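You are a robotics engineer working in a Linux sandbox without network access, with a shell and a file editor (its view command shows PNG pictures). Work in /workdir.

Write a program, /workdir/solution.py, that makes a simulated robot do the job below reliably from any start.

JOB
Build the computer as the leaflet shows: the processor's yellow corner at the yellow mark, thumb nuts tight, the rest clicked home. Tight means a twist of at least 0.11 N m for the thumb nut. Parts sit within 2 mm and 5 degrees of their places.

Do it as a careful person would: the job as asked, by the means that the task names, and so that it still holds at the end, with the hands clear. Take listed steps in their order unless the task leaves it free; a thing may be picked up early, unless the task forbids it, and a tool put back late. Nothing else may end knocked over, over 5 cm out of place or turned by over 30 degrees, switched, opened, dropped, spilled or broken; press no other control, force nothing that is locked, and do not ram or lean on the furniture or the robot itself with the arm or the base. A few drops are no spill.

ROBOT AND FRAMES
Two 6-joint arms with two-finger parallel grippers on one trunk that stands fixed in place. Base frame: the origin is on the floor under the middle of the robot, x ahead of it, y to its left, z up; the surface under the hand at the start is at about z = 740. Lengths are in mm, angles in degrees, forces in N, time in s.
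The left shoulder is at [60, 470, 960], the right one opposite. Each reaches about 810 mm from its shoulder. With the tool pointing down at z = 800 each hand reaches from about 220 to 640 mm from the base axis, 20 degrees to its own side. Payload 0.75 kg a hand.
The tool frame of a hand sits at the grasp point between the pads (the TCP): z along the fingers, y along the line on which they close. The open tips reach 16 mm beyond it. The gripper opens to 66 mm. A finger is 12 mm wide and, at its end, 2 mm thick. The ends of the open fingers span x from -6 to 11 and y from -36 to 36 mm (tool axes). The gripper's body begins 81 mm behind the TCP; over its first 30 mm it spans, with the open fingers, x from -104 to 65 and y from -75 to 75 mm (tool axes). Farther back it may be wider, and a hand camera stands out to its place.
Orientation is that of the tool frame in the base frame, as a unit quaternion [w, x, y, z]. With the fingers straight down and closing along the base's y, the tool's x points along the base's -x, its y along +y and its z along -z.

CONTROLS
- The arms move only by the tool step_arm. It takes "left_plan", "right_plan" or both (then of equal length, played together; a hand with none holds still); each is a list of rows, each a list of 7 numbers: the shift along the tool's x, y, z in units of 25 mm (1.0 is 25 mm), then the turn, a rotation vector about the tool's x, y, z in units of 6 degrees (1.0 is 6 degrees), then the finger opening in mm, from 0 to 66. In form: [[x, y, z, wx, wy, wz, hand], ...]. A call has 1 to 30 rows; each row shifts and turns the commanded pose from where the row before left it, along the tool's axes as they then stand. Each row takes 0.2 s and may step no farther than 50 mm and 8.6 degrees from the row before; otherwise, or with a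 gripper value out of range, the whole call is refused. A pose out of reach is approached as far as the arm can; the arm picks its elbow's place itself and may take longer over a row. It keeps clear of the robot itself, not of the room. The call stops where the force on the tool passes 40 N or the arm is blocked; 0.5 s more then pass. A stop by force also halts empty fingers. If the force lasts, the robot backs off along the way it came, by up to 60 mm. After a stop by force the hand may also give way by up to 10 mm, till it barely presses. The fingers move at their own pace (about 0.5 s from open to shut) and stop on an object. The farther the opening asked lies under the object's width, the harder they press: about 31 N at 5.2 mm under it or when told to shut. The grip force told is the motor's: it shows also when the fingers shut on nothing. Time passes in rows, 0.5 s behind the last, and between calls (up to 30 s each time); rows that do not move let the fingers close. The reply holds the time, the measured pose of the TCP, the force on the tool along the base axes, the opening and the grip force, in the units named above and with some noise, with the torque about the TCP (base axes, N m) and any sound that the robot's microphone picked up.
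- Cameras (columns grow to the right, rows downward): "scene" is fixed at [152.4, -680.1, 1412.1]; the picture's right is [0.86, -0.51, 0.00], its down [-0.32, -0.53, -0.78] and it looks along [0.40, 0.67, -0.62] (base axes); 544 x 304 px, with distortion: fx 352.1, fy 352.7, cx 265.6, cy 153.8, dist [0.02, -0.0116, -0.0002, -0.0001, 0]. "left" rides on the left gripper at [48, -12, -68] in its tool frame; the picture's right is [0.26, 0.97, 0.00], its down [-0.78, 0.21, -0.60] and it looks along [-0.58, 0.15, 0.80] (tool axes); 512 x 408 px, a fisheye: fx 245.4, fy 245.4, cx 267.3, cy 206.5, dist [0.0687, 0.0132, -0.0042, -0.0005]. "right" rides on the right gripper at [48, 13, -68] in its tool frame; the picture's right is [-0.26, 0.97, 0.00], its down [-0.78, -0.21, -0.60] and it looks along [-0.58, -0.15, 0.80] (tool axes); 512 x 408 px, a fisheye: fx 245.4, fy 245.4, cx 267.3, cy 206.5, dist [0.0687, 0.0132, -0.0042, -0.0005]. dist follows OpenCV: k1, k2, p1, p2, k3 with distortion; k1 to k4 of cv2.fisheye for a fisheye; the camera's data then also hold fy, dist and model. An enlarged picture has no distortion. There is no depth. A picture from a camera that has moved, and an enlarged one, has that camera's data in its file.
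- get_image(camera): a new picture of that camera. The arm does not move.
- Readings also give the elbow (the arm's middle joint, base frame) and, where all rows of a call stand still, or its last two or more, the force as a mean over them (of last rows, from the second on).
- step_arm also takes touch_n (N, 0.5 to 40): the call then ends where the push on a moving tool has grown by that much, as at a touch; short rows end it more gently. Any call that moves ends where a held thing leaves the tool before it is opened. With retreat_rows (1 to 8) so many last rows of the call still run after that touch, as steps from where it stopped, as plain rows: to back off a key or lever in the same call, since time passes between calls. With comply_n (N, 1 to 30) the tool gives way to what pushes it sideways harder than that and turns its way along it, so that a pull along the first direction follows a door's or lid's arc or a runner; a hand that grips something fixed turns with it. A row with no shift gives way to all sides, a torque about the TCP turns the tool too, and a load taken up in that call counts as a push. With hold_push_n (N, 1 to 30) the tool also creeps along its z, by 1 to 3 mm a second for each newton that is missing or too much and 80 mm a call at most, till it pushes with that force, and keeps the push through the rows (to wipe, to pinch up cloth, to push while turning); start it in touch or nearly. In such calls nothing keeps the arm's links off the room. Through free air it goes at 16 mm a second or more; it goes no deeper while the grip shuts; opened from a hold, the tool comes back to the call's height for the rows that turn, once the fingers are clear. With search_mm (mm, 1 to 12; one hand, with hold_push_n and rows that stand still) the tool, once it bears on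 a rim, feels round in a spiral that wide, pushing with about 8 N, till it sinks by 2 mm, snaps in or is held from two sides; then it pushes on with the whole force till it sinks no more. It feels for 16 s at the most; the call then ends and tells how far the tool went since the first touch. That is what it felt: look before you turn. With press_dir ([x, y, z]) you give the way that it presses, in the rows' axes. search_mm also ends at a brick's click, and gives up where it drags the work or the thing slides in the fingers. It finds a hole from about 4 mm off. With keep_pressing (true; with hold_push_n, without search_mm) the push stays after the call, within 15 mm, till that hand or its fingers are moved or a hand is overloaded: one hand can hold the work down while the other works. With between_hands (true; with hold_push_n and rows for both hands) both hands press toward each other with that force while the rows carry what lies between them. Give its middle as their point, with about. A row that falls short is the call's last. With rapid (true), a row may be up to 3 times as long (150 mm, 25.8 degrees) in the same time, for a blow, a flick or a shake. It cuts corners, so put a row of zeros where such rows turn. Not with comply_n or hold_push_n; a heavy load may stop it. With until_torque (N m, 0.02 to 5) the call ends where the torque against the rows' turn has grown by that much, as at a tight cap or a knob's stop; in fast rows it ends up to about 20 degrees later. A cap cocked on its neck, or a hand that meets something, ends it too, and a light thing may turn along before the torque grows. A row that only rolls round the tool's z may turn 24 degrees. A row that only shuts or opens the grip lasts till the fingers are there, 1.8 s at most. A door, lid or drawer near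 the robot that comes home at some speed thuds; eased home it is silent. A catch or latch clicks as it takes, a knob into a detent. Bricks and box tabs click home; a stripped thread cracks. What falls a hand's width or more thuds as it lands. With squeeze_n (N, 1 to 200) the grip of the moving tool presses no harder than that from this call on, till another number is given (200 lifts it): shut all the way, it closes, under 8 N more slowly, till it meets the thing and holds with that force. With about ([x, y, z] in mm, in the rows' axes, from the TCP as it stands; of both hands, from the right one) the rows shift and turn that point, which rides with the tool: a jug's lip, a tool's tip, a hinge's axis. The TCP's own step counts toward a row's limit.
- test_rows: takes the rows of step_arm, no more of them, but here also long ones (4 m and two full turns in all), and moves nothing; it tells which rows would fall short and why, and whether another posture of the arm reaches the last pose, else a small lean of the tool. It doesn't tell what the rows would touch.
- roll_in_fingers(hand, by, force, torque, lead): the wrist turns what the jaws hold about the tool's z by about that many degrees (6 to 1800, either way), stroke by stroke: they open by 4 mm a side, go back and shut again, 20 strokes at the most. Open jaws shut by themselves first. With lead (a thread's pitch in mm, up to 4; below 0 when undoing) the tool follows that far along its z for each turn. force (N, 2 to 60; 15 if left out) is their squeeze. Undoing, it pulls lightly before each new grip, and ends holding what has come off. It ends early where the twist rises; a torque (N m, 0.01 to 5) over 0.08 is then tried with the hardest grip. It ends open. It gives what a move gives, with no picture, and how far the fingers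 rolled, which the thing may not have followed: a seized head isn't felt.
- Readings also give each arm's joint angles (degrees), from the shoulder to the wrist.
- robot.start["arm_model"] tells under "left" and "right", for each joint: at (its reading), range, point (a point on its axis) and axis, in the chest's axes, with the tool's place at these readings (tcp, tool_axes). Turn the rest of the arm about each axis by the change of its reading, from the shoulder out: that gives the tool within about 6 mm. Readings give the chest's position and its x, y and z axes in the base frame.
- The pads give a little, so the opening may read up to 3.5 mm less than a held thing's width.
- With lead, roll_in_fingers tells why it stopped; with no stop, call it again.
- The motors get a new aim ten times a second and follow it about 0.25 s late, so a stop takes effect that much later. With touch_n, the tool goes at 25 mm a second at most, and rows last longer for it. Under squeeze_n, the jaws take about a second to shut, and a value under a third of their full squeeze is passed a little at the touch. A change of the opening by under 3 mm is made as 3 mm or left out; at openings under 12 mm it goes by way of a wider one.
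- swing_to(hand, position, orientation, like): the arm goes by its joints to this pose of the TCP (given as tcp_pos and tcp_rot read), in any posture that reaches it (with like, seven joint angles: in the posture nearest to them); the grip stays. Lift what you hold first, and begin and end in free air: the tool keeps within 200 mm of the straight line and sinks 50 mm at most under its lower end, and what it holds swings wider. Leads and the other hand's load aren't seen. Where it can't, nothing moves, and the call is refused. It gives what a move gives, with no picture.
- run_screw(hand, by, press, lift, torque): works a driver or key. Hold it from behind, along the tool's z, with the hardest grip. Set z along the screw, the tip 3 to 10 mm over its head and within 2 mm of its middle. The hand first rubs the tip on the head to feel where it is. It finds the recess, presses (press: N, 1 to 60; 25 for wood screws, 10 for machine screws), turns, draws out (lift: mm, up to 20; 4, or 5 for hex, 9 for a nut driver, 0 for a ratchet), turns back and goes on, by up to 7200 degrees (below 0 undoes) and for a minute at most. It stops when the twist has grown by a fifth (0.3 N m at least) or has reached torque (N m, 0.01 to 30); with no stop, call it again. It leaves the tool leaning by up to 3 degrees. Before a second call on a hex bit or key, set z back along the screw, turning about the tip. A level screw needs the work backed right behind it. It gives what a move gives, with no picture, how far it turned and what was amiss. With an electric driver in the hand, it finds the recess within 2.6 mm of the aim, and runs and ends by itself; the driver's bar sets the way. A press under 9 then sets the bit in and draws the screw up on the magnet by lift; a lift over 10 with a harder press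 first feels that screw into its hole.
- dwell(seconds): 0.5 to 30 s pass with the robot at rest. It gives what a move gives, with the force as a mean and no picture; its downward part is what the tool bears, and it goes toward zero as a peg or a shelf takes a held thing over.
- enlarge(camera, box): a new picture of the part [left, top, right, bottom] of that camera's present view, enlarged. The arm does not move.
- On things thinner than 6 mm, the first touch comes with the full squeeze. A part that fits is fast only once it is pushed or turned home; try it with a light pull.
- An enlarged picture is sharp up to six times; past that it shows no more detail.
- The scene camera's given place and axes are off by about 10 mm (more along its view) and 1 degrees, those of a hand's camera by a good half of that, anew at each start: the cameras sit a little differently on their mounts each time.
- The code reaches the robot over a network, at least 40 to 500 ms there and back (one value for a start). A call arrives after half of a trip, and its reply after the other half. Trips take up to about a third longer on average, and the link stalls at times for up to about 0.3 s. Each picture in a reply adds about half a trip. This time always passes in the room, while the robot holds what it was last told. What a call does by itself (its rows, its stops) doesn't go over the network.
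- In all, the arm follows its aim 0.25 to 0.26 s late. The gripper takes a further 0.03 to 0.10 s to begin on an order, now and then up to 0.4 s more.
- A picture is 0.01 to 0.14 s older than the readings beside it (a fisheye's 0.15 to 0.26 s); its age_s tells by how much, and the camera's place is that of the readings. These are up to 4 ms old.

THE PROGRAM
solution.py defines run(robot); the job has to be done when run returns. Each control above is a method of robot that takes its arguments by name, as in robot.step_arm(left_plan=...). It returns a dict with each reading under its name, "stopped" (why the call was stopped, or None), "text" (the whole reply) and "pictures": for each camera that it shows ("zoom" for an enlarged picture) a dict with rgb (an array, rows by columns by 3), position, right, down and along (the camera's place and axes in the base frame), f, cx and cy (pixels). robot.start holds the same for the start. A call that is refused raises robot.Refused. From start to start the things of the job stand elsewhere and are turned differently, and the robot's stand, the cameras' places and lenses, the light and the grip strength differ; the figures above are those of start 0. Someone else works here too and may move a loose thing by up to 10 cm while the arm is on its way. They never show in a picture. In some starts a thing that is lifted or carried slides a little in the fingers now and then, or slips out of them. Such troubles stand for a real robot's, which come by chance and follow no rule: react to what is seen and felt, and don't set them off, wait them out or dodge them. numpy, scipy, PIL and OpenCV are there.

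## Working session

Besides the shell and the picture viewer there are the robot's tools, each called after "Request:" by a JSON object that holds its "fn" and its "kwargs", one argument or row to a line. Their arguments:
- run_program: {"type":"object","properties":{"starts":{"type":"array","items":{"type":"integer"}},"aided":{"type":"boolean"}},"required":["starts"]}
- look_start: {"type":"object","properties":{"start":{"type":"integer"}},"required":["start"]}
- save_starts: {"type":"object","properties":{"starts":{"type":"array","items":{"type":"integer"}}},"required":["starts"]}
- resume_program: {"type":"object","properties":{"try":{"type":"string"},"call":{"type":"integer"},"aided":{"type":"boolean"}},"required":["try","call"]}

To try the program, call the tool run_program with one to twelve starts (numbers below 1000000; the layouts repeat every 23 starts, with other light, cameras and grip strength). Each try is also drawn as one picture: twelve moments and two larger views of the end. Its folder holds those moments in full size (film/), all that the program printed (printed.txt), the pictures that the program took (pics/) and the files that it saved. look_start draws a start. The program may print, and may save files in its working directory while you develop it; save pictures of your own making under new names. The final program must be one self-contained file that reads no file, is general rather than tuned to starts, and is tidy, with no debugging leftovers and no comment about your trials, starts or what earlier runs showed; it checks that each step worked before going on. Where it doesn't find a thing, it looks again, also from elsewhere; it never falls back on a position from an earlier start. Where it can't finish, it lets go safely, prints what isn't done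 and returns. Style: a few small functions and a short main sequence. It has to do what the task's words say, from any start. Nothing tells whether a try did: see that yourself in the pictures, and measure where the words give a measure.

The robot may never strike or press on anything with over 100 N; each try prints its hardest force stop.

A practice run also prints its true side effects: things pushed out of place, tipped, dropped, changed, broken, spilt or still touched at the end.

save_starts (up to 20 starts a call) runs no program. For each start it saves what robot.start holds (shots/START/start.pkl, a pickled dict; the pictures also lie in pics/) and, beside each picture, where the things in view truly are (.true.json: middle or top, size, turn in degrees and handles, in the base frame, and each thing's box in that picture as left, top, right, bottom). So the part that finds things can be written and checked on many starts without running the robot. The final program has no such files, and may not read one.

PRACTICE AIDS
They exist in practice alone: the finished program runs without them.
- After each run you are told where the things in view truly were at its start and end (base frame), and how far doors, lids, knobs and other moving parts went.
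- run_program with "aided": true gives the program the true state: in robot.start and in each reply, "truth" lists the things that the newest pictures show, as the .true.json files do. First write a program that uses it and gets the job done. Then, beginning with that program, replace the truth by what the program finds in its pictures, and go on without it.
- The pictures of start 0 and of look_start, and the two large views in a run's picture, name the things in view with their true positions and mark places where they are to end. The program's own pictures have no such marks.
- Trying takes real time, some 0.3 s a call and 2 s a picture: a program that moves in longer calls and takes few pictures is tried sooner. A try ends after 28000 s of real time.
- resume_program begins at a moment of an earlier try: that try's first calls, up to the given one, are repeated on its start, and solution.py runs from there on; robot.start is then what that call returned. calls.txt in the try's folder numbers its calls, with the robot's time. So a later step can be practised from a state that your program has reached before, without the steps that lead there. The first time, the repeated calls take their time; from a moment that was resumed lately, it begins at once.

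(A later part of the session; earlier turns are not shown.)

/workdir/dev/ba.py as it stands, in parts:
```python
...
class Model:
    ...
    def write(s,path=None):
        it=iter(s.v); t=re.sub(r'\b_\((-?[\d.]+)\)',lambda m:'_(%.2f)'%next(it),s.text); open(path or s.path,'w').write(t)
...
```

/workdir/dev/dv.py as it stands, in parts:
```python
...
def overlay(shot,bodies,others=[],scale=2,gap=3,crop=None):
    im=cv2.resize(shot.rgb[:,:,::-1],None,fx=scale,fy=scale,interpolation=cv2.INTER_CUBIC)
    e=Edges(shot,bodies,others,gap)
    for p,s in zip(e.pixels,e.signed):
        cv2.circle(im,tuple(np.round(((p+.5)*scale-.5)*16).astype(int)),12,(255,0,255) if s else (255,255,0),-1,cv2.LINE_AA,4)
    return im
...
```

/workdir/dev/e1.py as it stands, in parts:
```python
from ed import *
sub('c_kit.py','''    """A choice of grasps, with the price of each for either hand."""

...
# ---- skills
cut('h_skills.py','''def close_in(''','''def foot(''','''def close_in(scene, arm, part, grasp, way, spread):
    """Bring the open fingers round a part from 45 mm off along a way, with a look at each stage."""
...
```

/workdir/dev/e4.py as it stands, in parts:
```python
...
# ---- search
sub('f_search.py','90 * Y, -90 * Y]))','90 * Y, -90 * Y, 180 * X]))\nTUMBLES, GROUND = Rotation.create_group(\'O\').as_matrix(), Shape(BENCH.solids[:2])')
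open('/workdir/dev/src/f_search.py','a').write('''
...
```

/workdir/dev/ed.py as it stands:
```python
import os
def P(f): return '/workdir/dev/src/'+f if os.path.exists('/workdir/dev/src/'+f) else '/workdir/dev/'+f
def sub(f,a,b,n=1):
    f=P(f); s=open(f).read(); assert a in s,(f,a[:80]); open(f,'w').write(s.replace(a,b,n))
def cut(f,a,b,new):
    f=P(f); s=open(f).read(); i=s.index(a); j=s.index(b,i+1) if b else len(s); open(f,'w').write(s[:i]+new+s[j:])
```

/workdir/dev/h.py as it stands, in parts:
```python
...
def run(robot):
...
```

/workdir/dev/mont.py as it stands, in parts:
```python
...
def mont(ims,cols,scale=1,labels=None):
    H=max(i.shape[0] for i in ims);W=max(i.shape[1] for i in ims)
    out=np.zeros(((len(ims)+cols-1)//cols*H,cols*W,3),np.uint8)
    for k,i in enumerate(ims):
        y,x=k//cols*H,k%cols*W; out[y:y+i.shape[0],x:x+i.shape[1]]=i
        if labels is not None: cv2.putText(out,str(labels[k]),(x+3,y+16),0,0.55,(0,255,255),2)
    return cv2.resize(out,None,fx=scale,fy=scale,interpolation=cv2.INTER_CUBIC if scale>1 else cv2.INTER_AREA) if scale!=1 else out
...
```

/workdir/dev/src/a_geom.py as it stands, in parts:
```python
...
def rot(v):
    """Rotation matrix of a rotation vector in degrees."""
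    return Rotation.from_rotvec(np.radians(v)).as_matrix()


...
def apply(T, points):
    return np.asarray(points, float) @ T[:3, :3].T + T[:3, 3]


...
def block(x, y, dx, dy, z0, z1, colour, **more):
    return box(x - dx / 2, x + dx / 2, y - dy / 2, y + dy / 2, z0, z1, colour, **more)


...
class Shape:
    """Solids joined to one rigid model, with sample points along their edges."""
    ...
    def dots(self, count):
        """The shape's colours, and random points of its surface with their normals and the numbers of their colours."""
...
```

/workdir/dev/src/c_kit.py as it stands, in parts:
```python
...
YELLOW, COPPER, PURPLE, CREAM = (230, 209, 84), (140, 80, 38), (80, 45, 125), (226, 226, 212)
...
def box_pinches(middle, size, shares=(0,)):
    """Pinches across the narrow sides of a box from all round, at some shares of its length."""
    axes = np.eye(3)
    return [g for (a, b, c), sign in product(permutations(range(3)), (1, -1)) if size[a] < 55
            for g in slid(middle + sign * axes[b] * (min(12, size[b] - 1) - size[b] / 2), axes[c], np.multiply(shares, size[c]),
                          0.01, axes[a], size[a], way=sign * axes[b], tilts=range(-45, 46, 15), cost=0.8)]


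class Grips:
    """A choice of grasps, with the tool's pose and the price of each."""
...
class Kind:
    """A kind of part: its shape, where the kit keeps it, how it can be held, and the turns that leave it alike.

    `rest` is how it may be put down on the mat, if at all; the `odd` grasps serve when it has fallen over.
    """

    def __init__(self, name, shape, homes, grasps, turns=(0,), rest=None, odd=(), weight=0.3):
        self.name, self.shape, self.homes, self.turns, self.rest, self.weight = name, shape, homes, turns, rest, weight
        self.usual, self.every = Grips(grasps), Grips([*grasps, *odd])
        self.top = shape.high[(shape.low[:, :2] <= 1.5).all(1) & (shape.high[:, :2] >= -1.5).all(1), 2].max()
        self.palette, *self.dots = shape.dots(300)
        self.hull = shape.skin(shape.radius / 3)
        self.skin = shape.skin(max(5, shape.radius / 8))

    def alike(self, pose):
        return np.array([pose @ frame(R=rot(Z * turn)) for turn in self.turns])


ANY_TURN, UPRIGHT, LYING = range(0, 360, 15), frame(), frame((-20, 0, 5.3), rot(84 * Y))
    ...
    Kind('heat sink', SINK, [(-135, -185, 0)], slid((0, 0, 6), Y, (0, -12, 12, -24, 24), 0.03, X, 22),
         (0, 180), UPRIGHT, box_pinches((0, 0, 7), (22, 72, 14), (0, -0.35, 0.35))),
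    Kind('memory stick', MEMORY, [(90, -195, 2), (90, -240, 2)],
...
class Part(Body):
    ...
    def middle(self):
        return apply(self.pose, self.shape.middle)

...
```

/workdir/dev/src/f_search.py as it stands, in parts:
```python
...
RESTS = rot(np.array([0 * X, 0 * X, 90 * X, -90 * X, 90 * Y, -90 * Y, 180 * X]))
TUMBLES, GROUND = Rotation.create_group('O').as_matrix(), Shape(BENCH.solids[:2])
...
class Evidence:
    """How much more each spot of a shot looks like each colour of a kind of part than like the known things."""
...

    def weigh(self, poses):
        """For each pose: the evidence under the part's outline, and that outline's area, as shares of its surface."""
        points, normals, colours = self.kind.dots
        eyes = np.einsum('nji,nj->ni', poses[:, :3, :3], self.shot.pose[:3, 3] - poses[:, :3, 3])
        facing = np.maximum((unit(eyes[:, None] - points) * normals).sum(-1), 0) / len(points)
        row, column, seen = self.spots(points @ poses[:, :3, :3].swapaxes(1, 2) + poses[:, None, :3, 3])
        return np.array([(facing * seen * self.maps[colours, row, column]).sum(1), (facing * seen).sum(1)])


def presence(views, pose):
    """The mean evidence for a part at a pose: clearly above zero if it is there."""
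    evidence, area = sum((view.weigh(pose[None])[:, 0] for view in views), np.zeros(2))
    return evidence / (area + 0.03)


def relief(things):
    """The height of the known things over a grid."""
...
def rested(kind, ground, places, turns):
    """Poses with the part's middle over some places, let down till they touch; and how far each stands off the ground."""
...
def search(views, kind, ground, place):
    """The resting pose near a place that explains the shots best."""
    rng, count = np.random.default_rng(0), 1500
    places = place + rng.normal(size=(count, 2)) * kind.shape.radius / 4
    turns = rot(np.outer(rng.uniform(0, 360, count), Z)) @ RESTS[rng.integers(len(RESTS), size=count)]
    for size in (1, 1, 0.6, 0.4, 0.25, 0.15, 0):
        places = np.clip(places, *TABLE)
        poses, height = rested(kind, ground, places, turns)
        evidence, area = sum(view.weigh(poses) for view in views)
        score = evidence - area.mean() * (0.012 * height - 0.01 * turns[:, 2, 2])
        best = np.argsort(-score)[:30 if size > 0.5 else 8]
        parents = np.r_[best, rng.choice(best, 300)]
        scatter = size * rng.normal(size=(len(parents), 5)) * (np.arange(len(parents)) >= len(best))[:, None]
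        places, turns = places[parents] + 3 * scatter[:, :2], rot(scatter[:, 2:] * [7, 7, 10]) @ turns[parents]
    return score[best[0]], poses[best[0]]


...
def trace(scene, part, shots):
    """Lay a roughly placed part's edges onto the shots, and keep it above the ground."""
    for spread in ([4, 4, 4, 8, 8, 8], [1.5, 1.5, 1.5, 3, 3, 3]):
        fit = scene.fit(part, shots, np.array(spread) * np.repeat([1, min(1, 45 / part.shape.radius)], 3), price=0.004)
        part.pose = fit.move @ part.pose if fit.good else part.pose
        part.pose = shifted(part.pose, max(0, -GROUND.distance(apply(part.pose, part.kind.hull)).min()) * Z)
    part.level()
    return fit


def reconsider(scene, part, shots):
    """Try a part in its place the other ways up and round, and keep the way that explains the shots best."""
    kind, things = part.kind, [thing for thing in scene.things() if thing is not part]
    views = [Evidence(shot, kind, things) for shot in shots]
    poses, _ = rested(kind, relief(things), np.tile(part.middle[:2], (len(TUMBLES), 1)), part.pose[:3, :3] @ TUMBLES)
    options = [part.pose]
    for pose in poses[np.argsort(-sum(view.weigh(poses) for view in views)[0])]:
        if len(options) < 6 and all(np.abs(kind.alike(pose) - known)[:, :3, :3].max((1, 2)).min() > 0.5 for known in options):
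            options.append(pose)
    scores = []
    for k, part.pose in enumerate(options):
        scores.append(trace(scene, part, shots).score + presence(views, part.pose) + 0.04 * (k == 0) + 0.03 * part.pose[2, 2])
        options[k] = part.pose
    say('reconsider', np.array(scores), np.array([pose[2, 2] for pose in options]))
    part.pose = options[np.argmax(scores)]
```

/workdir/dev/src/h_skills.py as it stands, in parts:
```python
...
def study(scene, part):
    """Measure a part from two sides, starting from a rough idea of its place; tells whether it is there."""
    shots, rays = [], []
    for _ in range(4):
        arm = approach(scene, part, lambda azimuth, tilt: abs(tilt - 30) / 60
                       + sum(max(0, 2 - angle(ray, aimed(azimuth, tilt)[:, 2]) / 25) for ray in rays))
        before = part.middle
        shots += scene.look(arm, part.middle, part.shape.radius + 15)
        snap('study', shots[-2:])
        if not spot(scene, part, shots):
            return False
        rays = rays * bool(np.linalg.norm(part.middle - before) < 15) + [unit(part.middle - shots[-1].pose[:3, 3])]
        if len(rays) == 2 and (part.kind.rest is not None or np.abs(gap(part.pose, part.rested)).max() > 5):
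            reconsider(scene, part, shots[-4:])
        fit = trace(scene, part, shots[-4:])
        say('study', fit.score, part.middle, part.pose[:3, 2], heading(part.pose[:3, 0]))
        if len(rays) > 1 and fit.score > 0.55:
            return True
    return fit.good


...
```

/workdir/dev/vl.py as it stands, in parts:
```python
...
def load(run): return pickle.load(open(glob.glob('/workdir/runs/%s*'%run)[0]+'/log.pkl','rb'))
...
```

View /workdir/v/a.png

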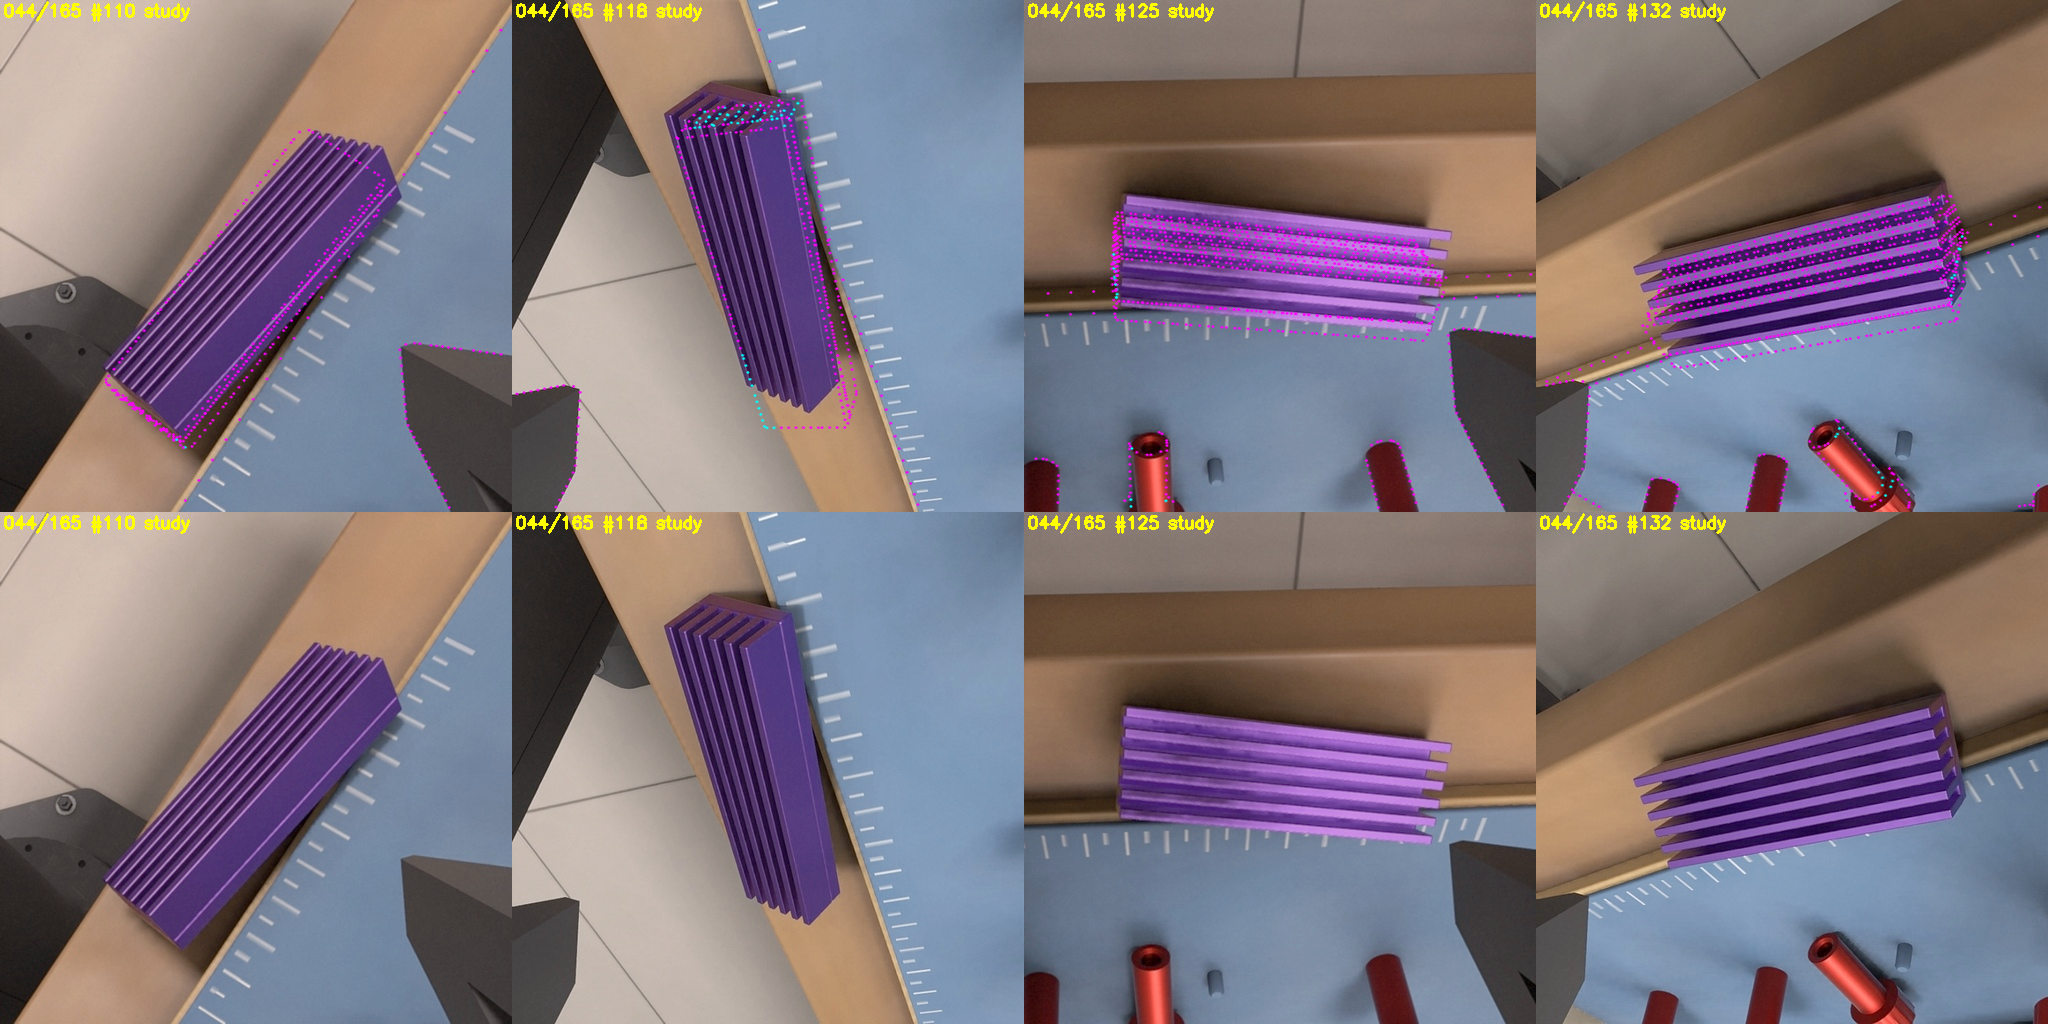

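```bash
cd /workdir/dev; cat t67.py
```

```text
# replay of studies
import sys,collections,re
ARG=sys.argv[:]; __name__='x'
exec(open('/workdir/dev/vl.py').read())
MSG=[]
def say(*a): MSG.append(a)
for run in ARG[2:]:
    L=load('042_start'+run); st=[(k,e) for k,e in enumerate(L) if e[1]=='study']; cnt=collections.Counter()
    for (k,a),(k2,b) in zip(st,st[1:]):
        if k2!=k+1 or L[k-1][1]=='study' or len(a[2])<2 or len(b[2])<2: continue
        sc,s1=unpack(a); sc,s2=unpack(b)
        i=min(range(1,17),key=lambda i:np.linalg.norm(s2[1].project(sc.parts[i].middle)-s2[1].size/2)); p=sc.parts[i]
        cnt[i]+=1
        if cnt[i]>(2 if i in(8,9) else 1) or (ARG[1]!='all' and str(i) not in ARG[1].split(',')): continue
        MSG.clear(); t=time.time(); P=p.pose; reconsider(sc,p,s1+s2); f=trace(sc,p,s1+s2)
        print(run,b[0],p.kind.name[:6],'was',apply(P,p.shape.middle).round(),P[:3,2].round(1),'->',p.middle.round(),p.pose[:3,2].round(1),'%.2f'%f.score,MSG[0][1],MSG[0][2].round(1),'%.0fs'%(time.time()-t))
```

```bash
cd /workdir/dev; python - <<'EOF'
from ed import *
sub('f_search.py','''    turns = rot(np.outer(rng.uniform(0, 360, count), Z)) @ RESTS[rng.integers(len(RESTS), size=count)]
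    for size in (1, 1, 0.6, 0.4, 0.25, 0.15, 0):''','''    turns = rot(rng.uniform(-1, 1, (count, 3)) ** [3, 3, 1] * [35, 35, 180]) @ RESTS[rng.integers(len(RESTS), size=count)]
    for size in (1, 1, 1, 0.6, 0.6, 0.4, 0.25, 0.15, 0):''')
sub('f_search.py','''    views = [Evidence(shot, kind, things) for shot in shots]
    poses, _ = rested(kind, relief(things), np.tile(part.middle[:2], (len(TUMBLES), 1)), part.pose[:3, :3] @ TUMBLES)
''','''    views, ground = [Evidence(shot, kind, things) for shot in shots], relief(things)
    _, found = search(views, kind, ground, part.middle[:2])
    poses, _ = rested(kind, ground, np.tile(apply(found, kind.shape.middle)[:2], (len(TUMBLES), 1)), found[:3, :3] @ TUMBLES)
''')
sub('f_search.py','''    options = [part.pose]
    for pose in poses[np.argsort(-sum(view.weigh(poses) for view in views)[0])]:
        if len(options) < 6 and all(np.abs(kind.alike(pose) - known)[:, :3, :3].max((1, 2)).min() > 0.5 for known in options):''','''    options = [part.pose]
    for pose in poses[np.argsort(-sum(view.weigh(poses) for view in views)[0])]:
        if len(options) < 7 and all(np.abs(kind.alike(pose) - known)[:, :3, :3].max((1, 2)).min() > 0.5 for known in options[1:]):''')
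sub('t67.py',"load('042_start'+run)","load(run.replace('/','_start') if '/' in run else '042_start'+run)")
EOF
python t67.py 9 165 166 169 171 163 175 183 044/165 044/169
```

```text
165 884 heat s was [-189.   95.   -3.] [-0.3  0.1  0.9] -> [-187.   95.    4.] [-0.4  0.   0.9] 0.62 [0.84 0.78 0.83 0.66 0.67 0.02 0.03] [ 0.9 -1.  -0.2 -0.2  1.   0.  -0. ] 10s
165 906 heat s was [-194.   97.    6.] [-0.4  0.   0.9] -> [-194.   96.    4.] [-0.4  0.   0.9] 0.76 [1.19 1.15 0.65 0.94 0.71 0.14 0.09] [ 0.9  0.9 -0.9 -0.4  0.4 -0.4  0.4] 10s
166 797 heat s was [-161. -368.    4.] [-0.7 -0.7 -0.2] -> [-163. -370.    7.] [-0.1 -0.1  1. ] 0.77 [ 1.05  0.74  1.07  1.04  0.56  0.05 -0.06] [-0.3 -1.   1.   0.2 -0.1  0.   0.1] 10s
166 817 heat s was [-165. -370.    3.] [-0.6 -0.6 -0.5] -> [-165. -370.    8.] [-0.  0.  1.] 0.81 [ 1.01  0.71  1.18  0.73  0.59 -0.11 -0.1 ] [-0.5 -1.   1.  -0.1  0.1 -0.1 -0.1] 10s
169 388 heat s was [-188. -149.    2.] [-0.5 -0.   0.9] -> [-187. -150.    4.] [-0.5 -0.   0.9] 0.78 [1.26 1.22 0.96 1.02 0.88 0.16 0.01] [ 0.9  0.9 -0.8 -0.4  0.5 -0.4  0.4] 10s
169 428 heat s was [-187. -150.    4.] [-0.5  0.   0.9] -> [-188. -155.    3.] [ 1. -0.  0.] 0.50 [ 0.41  0.76  0.82  0.44  0.42  0.01 -0.01] [ 0.9  0.   0.  -1.   1.  -0.   0. ] 10s
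171 837 heat s was [-148. -410.    3.] [ 0.  -1.  -0.3] -> [-151. -405.   10.] [0. 0. 1.] 0.70 [ 0.35  0.77  1.04  0.69  0.66 -0.14 -0.14] [-0.3 -1.   1.   0.1 -0.   0.1 -0.1] 11s
171 857 heat s was [-151. -402.    3.] [-0.1 -0.9 -0.5] -> [-151. -403.    6.] [-0.1 -0.6 -0.8] 0.64 [ 0.91  0.75  0.8   0.72  0.38 -0.21 -0.26] [-0.6 -1.   1.  -0.1  0.  -0.1  0.1] 11s
175 849 heat s was [-191. -223.   -1.] [-0. -0.  1.] -> [-189. -222.    6.] [-0.9  0.  -0.4] 0.46 [0.88 0.85 0.8  0.72 0.9  0.16 0.19] [ 1.  -1.   1.  -0.  -0.4  0.  -0. ] 11s
175 897 heat s was [-149.    5.    5.] [-0.2 -0.   1. ] -> [-151.    5.    8.] [0. 0. 1.] 0.77 [1.11 0.59 0.96 0.93 0.8  0.21 0.16] [ 1.  -1.   1.  -0.1  0.1 -0.   0. ] 10s
183 1411 heat s was [-201. -200.    0.] [ 0.1 -0.   1. ] -> [-201. -199.    1.] [ 0. -0.  1.] 0.86 [1.35 0.85 1.29 0.82 0.93 0.44 0.32] [ 1.  -1.   1.   0.2 -0.  -0.  -0. ] 10s
044/165 118 heat s was [-189.   94.   10.] [ 0.1 -0.1 -1. ] -> [-199.   89.    4.] [-0.5  0.1  0.9] 0.61 [ 0.69  1.02  0.71  0.94  0.56  0.13 -0.01] [-1.   0.9 -1.  -0.6  0.5 -0.4 -0.9] 10s
044/165 152 heat s was [-195.   96.    8.] [-0.9  0.1  0.5] -> [-189.   95.    6.] [-0.9  0.1 -0.5] 0.63 [0.93 0.82 0.77 0.73 0.99 0.6  0.45] [ 0.2 -1.   1.   0.1 -0.1 -0.   0. ] 10s
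044/169 121 heat s was [-186. -150.    6.] [ 0.1 -0.  -1. ] -> [-187. -150.    4.] [-0.5 -0.   0.8] 0.75 [ 0.89  0.95  1.19  1.    0.84 -0.04 -0.15] [-1.  -0.8  0.8 -0.4  0.5 -0.5  0.5] 11s
```

```bash
cd /workdir/dev; python - <<'EOF'
from ed import *
sub('c_kit.py','''rest=None, odd=(), weight=0.3):
        self.name, self.shape, self.homes, self.turns, self.rest, self.weight = name, shape, homes, turns, rest, weight
        self.usual, self.every = Grips(grasps), Grips([*grasps, *odd])''','''rest=None, odd=(), weight=0.3, outline=None):
        self.name, self.shape, self.homes, self.turns, self.rest, self.weight = name, shape, homes, turns, rest, weight
        self.usual, self.every, self.outline = Grips(grasps), Grips([*grasps, *odd]), outline or shape''')
sub('c_kit.py','''self.palette, *self.dots = shape.dots(300)''','''self.palette, *self.dots = self.outline.dots(300)''')
sub('c_kit.py','''the `odd` grasps serve when it has fallen over.
''','''the `odd` grasps serve when it has fallen over.
    The `outline` stands in for a shape whose fine pattern would mislead a first rough fit.
''')
sub('c_kit.py','''box_pinches((0, 0, 7), (22, 72, 14), (0, -0.35, 0.35))),''','''box_pinches((0, 0, 7), (22, 72, 14), (0, -0.35, 0.35)),
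         outline=Shape([block(0, 0, 22, 72, 0, 14, (105, 65, 150), side=PURPLE)])),''')
cut('f_search.py','''    for spread in ([4, 4, 4, 8, 8, 8]''','''        part.pose = fit.move @''','''    for part.shape, spread in ((part.kind.outline, (4, 8)), (part.kind.shape, (1.2, 2.5))):
        fit = scene.fit(part, shots, np.repeat(np.multiply(spread, [1, min(1, 45 / part.shape.radius)]), 3), price=0.004)
''')
sub('f_search.py','''0.04 * (k == 0) + 0.03 * part.pose[2, 2])''','''0.03 * (k == 0) + upright * (part.pose[2, 2] > 0.7))''')
sub('f_search.py','''    scores = []
''','''    scores, upright = [], 0.15 if kind.rest is UPRIGHT else 0
''')
EOF
python t67.py 9 165 166 169 171 163 175 183 044/165 044/169
```

```text
165 884 heat s was [-189.   95.   -3.] [-0.3  0.1  0.9] -> [-193.   96.    4.] [-0.4  0.   0.9] 0.71 [ 1.23  1.19  0.7   1.03  0.76 -0.11 -0.12] [ 0.9  0.9 -1.  -0.6  0.5 -0.   0. ] 9s
165 906 heat s was [-194.   97.    6.] [-0.4  0.   0.9] -> [-194.   96.    4.] [-0.4  0.   0.9] 0.76 [ 1.27  1.27  0.66  0.91  0.66 -0.03 -0.01] [ 0.9  0.9 -1.  -0.4  0.2 -0.   0.2] 8s
166 797 heat s was [-161. -368.    4.] [-0.7 -0.7 -0.2] -> [-163. -369.    7.] [-0.1 -0.1  1. ] 0.71 [ 1.07  1.23  0.66  0.7   0.8  -0.04 -0.06] [-0.3  1.  -1.  -0.2 -0.  -0.1  0.1] 9s
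166 817 heat s was [-165. -370.    3.] [-0.6 -0.6 -0.5] -> [-165. -370.    8.] [-0.  0.  1.] 0.81 [ 0.98  1.28  0.76  0.79  0.76 -0.22 -0.18] [-0.5  1.  -1.  -0.2 -0.3  0.   0. ] 9s
169 388 heat s was [-188. -149.    2.] [-0.5 -0.   0.9] -> [-187. -150.    4.] [-0.5 -0.   0.9] 0.78 [ 1.34  1.31  1.01  1.02  0.89 -0.11 -0.08] [ 0.9  0.9 -0.8 -0.5  0.5  0.  -0.5] 9s
169 428 heat s was [-187. -150.    4.] [-0.5  0.   0.9] -> [-187. -155.    3.] [-1.  0. -0.] 0.55 [ 0.6   0.88  0.92  0.6   0.47 -0.01 -0.04] [ 0.9  0.  -0.   1.  -1.   0.  -0. ] 9s
171 837 heat s was [-148. -410.    3.] [ 0.  -1.  -0.3] -> [-151. -405.   10.] [0. 0. 1.] 0.70 [ 0.96  0.76  1.05  0.52  0.47 -0.21 -0.22] [-0.3 -1.   1.  -0.1  0.1  0.  -0.1] 8s
171 857 heat s was [-151. -402.    3.] [-0.1 -0.9 -0.5] -> [-151. -401.    7.] [-0.  0.  1.] 0.90 [ 0.87  1.33  0.77  0.49  0.76 -0.31 -0.31] [-0.6  1.  -1.   0.2 -0.3 -0.   0. ] 8s
175 849 heat s was [-191. -223.   -1.] [-0. -0.  1.] -> [-191. -223.    3.] [-0.4  0.   0.9] 0.77 [1.38 1.35 0.87 0.96 0.76 0.15 0.16] [ 0.9  0.9 -1.  -0.3  0.2  0.  -0. ] 8s
175 897 heat s was [-149.    5.    5.] [-0.2 -0.   1. ] -> [-150.    5.    8.] [0. 0. 1.] 0.72 [1.24 1.16 0.82 0.72 0.9  0.13 0.12] [ 1.   1.  -1.  -0.  -0.1 -0.   0. ] 8s
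183 1411 heat s was [-201. -200.    0.] [ 0.1 -0.   1. ] -> [-201. -199.    1.] [ 0. -0.  1.] 0.86 [1.33 1.42 0.81 0.85 0.84 0.26 0.37] [ 1.   1.  -1.  -0.1  0.1 -0.  -0. ] 8s
044/165 118 heat s was [-189.   94.   10.] [ 0.1 -0.1 -1. ] -> [-194.   96.   -1.] [-0. -0.  1.] 0.30 [0.69 0.75 0.83 0.83 0.65 0.13 0.15] [-1.  -1.   1.  -0.5  0.3 -0.  -0. ] 9s
044/165 152 heat s was [-195.   96.    8.] [-0.9  0.1  0.5] -> [-193.   96.    4.] [-0.5  0.1  0.9] 0.82 [1.36 1.01 0.9  0.91 0.95 0.45 0.4 ] [ 0.9 -1.   1.  -0.  -0.1 -0.1  0.1] 9s
044/169 121 heat s was [-186. -150.    6.] [ 0.1 -0.  -1. ] -> [-187. -150.    4.] [-0.5 -0.   0.8] 0.75 [ 1.    0.96  1.26  0.99  0.8  -0.15 -0.12] [-0.8 -0.8  0.8 -0.6  0.5  0.4 -0.4] 9s
```

```bash
cd /workdir/dev; python - <<'EOF'
from ed import *
sub('h_skills.py','''        if len(rays) == 2 and (part''','''        if len(rays) > 1 and (part''')
EOF
(python t67.py 2,3,4,5,8,12,14 162 164 165 166 168 044/23 > /tmp/a1.txt &  python t67.py 2,3,4,5,8,12,14 169 171 175 178 181 183 > /tmp/a2.txt; wait); cat /tmp/a1.txt /tmp/a2.txt | cut -c1-150
```

```text
162 556 cooler was [-115.  330.   18.] [0. 0. 1.] -> [-115.  330.   18.] [-0.  0.  1.] 0.63 [1.12 1.04 0.47 0.32 0.28 0.06 0.04] [ 1.  1. -1. -0.  0. 
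164 344 thumb  was [-174.   61.    8.] [-0.4  0.9  0.1] -> [-174.   61.    8.] [-0.4  0.9  0.1] 0.81 [ 1.12  1.09  0.39  0.11 -0.04 -0.51 -0.58] [ 0.1
164 933 thumb  was [-199.   14.   -0.] [ 0.3 -1.   0.1] -> [-199.   14.    2.] [ 0.3 -1.   0. ] 0.56 [ 0.84  0.81  0.31  0.56 -0.02 -0.32 -0.31] [ 0. 
164 1646 power  was [-140. -290.   11.] [-0.1  0.1  1. ] -> [-140. -290.   13.] [-0. -0.  1.] 0.68 [1.23 1.24 0.32 0.33 0.12 0.11 0.11] [ 1.   1.  -0.
165 485 cooler was [-148.  359.   18.] [ 0. -0.  1.] -> [-148.  359.   19.] [ 0. -0.  1.] 0.59 [ 0.87  0.84  0.28  0.14  0.09  0.03 -0.01] [ 1.  1. -1
165 573 thumb  was [-113.   68.    2.] [1.  0.  0.1] -> [-114.   64.    8.] [1.  0.  0.1] 0.79 [ 1.09  1.08  0.46 -0.3  -0.48 -0.56 -0.57] [ 0.1  0.1 
165 1378 sound  was [ -62. -333.   14.] [0.9 0.1 0.5] -> [ -59. -331.   22.] [0.9 0.1 0.4] 0.63 [0.95 0.93 0.22 0.21 0.19 0.19 0.12] [ 0.4 -0.4 -1.  -
165 1574 power  was [-141. -290.   12.] [ 0. -0.  1.] -> [-140. -290.   15.] [ 0. -0.  1.] 0.49 [1.07 1.03 0.33 0.19 0.1  0.07 0.14] [ 1.  1. -0.  0. 
166 666 thumb  was [-183.  164.    3.] [-1.   0.  -0.3] -> [-183.  164.    4.] [-1.   0.  -0.2] 0.65 [ 0.89  0.89  0.27 -0.19 -0.24 -0.29 -0.36] [-0.2
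166 1403 power  was [ -56. -217.   12.] [ 0. -0.  1.] -> [ -56. -217.   13.] [-0. -0.  1.] 0.72 [1.25 1.22 0.21 0.23 0.23 0.13 0.17] [ 1.  1.  0.  0. 
168 415 thumb  was [-151.   83.    8.] [0.5 0.9 0.1] -> [-151.   83.    8.] [0.5 0.9 0.1] 0.70 [ 1.03  1.    0.31  0.6  -0.06 -0.53 -0.57] [ 0.1  0.1 
168 647 cooler was [-115.  330.   19.] [0. 0. 1.] -> [-115.  330.   19.] [0. 0. 1.] 0.52 [0.98 0.96 0.39 0.29 0.23 0.01 0.11] [ 1.  1. -1. -0.  0. -0.
168 739 thumb  was [-209.  146.   -0.] [-0.4 -0.9  0.1] -> [-209.  146.    0.] [-0.4 -0.9  0.1] 0.67 [ 0.98  0.92  0.54  0.14  0.12 -0.3  -0.4 ] [ 0.1
168 1702 power  was [-141. -288.   12.] [-0.1  0.   1. ] -> [-140. -289.   14.] [-0.   0.1  1. ] 0.57 [1.07 1.05 0.28 0.31 0.09 0.04 0.1 ] [ 1.  1. -0
044/23 218 sound  was [ -56. -208.   10.] [-0.1  1.   0. ] -> [ -56. -207.    8.] [-0.1  1.  -0. ] 0.71 [1.18 1.08 1.15 1.11 1.04 0.06 0.11] [-0.  0. 
169 116 thumb  was [-146.   58.    8.] [-0.   1.   0.1] -> [-146.   58.    8.] [-0.   1.   0.1] 0.82 [ 1.15  1.11  0.36  0.15  0.09 -0.6  -0.61] [ 0.1
169 249 thumb  was [-186.  195.    4.] [-1.  -0.2 -0.2] -> [-186.  195.    4.] [-1.  -0.2 -0.2] 0.82 [ 1.14  1.1   0.51 -0.19 -0.37 -0.34 -0.32] [-0.2
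171 1282 sound  was [ -59. -330.    6.] [-1. -0. -0.] -> [ -58. -328.   26.] [-0.9 -0.  -0.5] 0.55 [0.92 0.88 0.84 0.36 0.35 0.37 0.23] [-0.2 -0.2  0.
171 1547 power  was [ -73. -222.   12.] [ 0. -0.  1.] -> [ -72. -222.   13.] [-0. -0.  1.] 0.77 [1.32 1.23 0.25 0.15 0.16 0.16 0.14] [ 1.  1.  0. -0. 
175 563 cooler was [-139.  387.   18.] [0. 0. 1.] -> [-138.  388.   20.] [0. 0. 1.] 0.47 [ 0.77  0.75  0.15  0.18  0.19 -0.04 -0.04] [ 1.  1. -0.  0. 
175 1637 power  was [-140. -290.   11.] [ 0. -0.  1.] -> [-139. -289.   15.] [ 0. -0.  1.] 0.42 [0.97 0.96 0.3  0.26 0.19 0.02 0.13] [ 1.   1.   0.  -
178 378 thumb  was [-208.  100.   -3.] [0.9 0.3 0.1] -> [-206.  101.    0.] [0.9 0.4 0.2] 0.61 [ 0.95  0.94  0.41  0.23  0.16 -0.4  -0.42] [ 0.2  0.2 
178 709 cooler was [-149.  121.   18.] [-0.  -0.1  1. ] -> [-149.  121.   19.] [-0.  0.  1.] 0.57 [0.91 0.87 0.25 0.18 0.17 0.07 0.13] [ 1.  1. -1. -0
178 944 thumb  was [-189.  143.   -4.] [-0.2  1.   0. ] -> [-191.  145.    4.] [-0.2  1.   0.1] 0.50 [ 0.75  0.72  0.32  0.09 -0.01 -0.39 -0.38] [ 0.1
178 1184 fan was [-143. -377.    8.] [ 0. -0.  1.] -> [-143. -378.    8.] [ 0. -0.  1.] 0.81 [1.39 1.37 0.99 0.28 0.35 0.34 0.26] [ 1.  1. -1.  0.  0.
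178 1661 power  was [-140. -289.   12.] [0.  0.1 1. ] -> [-140. -290.   14.] [0.  0.1 1. ] 0.55 [1.08 1.07 0.28 0.22 0.19 0.19 0.23] [ 1.  1.  0. -0. 
181 627 cooler was [-135.  382.   19.] [ 0. -0.  1.] -> [-135.  382.   20.] [ 0.  -0.1  1. ] 0.50 [ 0.75  0.7   0.21  0.14  0.06  0.01 -0.04] [ 1.  1.
181 1381 fan was [-128.  -80.    8.] [-0.  0.  1.] -> [-128.  -80.    8.] [-0.  0. -1.] 0.80 [0.89 1.29 0.86 0.29 0.4  0.15 0.14] [ 1. -1.  1. -0.  0.
181 1507 fan was [69. 86. 69.] [-0.  0.  1.] -> [70. 88. 66.] [-0.  0. -1.] 0.93 [0.9  1.33 0.87 0.33 0.3  0.26 0.16] [ 1. -1.  1.  0.  0. -0. -0.] 10
181 1918 sound  was [ -89. -317.   40.] [-0.4  0.   0.9] -> [-101. -319.   12.] [-1.   0.2 -0.1] 0.65 [0.6  1.01 1.   1.07 1.04 0.41 0.39] [ 0.9  0.2 
183 1110 thumb  was [-146.   72.    5.] [ 1.  -0.3  0.1] -> [-146.   74.    8.] [ 1.  -0.2  0.1] 0.69 [ 0.98  0.93  0.33 -0.21 -0.43 -0.5  -0.54] [ 0.
183 2090 power  was [-111. -215.   11.] [-0.   0.1  1. ] -> [-111. -215.   13.] [-0. -0.  1.] 0.68 [1.21 1.19 0.22 0.16 0.15 0.12 0.15] [ 1.  1. -0. -
```

```bash
cd /workdir/dev; python - <<'EOF'
from ed import *
sub('f_search.py','''    def weigh(self, poses):
        """For each pose: the evidence under the part's outline, and that outline's area, as shares of its surface."""
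        points, normals, colours = self.kind.dots
''','''    def weigh(self, poses, detail=0):
        """For each pose: the evidence under the part's outline, and that outline's area, as shares of its surface.

        With more `detail`, up to 1, its small patches of colour count as much as the large ones.
        """
        points, normals, colours = self.kind.dots
        shares = np.bincount(colours)[colours] ** -float(detail)
''')
sub('f_search.py','''0) / len(points)
''','''0) * shares / shares.sum()
''')
sub('f_search.py','''def presence(views, pose):''','''def presence(views, pose, detail=0):''')
sub('f_search.py','''view.weigh(pose[None])[:, 0]''','''view.weigh(pose[None], detail)[:, 0]''')
sub('f_search.py','''.score + presence(views, part.pose) + 0.03''','''.score + presence(views, part.pose, 0.7) + 0.03''')
sub('c_kit.py','''self.outline.dots(300)''','''self.outline.dots(400)''')
sub('t67.py',"'%.0fs'%(time.time()-t))","'%.0fs'%(time.time()-t)); IM+=[overlay(s,[p],[],400/max(s.size),4*max(s.size)/400) for s in (s1[1],s2[1])]")
sub('t67.py',"MSG=[]","MSG=[];IM=[]")
open('t67.py','a').write("\nshow(mont(IM,4,1))\n")
EOF
python t67.py 12 044/23 165 171 181 | cut -c1-190
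```

```text
044/23 218 sound  was [ -56. -208.   10.] [-0.1  1.   0. ] -> [ -56. -207.    8.] [-0.1  1.  -0. ] 0.71 [ 1.1   1.06  0.85  0.88  0.91 -0.09  0.48] [-0. -0.  0.  0. -0. -1.  1.] 9s
165 1378 sound  was [ -62. -333.   14.] [0.9 0.1 0.5] -> [ -59. -331.   22.] [0.9 0.1 0.4] 0.63 [0.86 0.79 0.13 0.17 0.15 0.08 0.01] [ 0.4 -0.4 -1.   1.  -1.   1.  -0. ] 9s
171 1282 sound  was [ -59. -330.    6.] [-1. -0. -0.] -> [ -58. -328.   26.] [-0.9 -0.  -0.5] 0.55 [0.75 0.69 0.73 0.26 0.26 0.22 0.27] [-0.2 -0.2  0.2 -1.  -1.   1.   1. ] 9s
181 1918 sound  was [ -89. -317.   40.] [-0.4  0.   0.9] -> [-101. -319.   12.] [-1.   0.2 -0.1] 0.65 [0.47 1.02 0.77 0.84 0.89 0.32 0.29] [ 0.9 -0.1  0.2  0.1 -0.1 -1.   1. ] 8s
```

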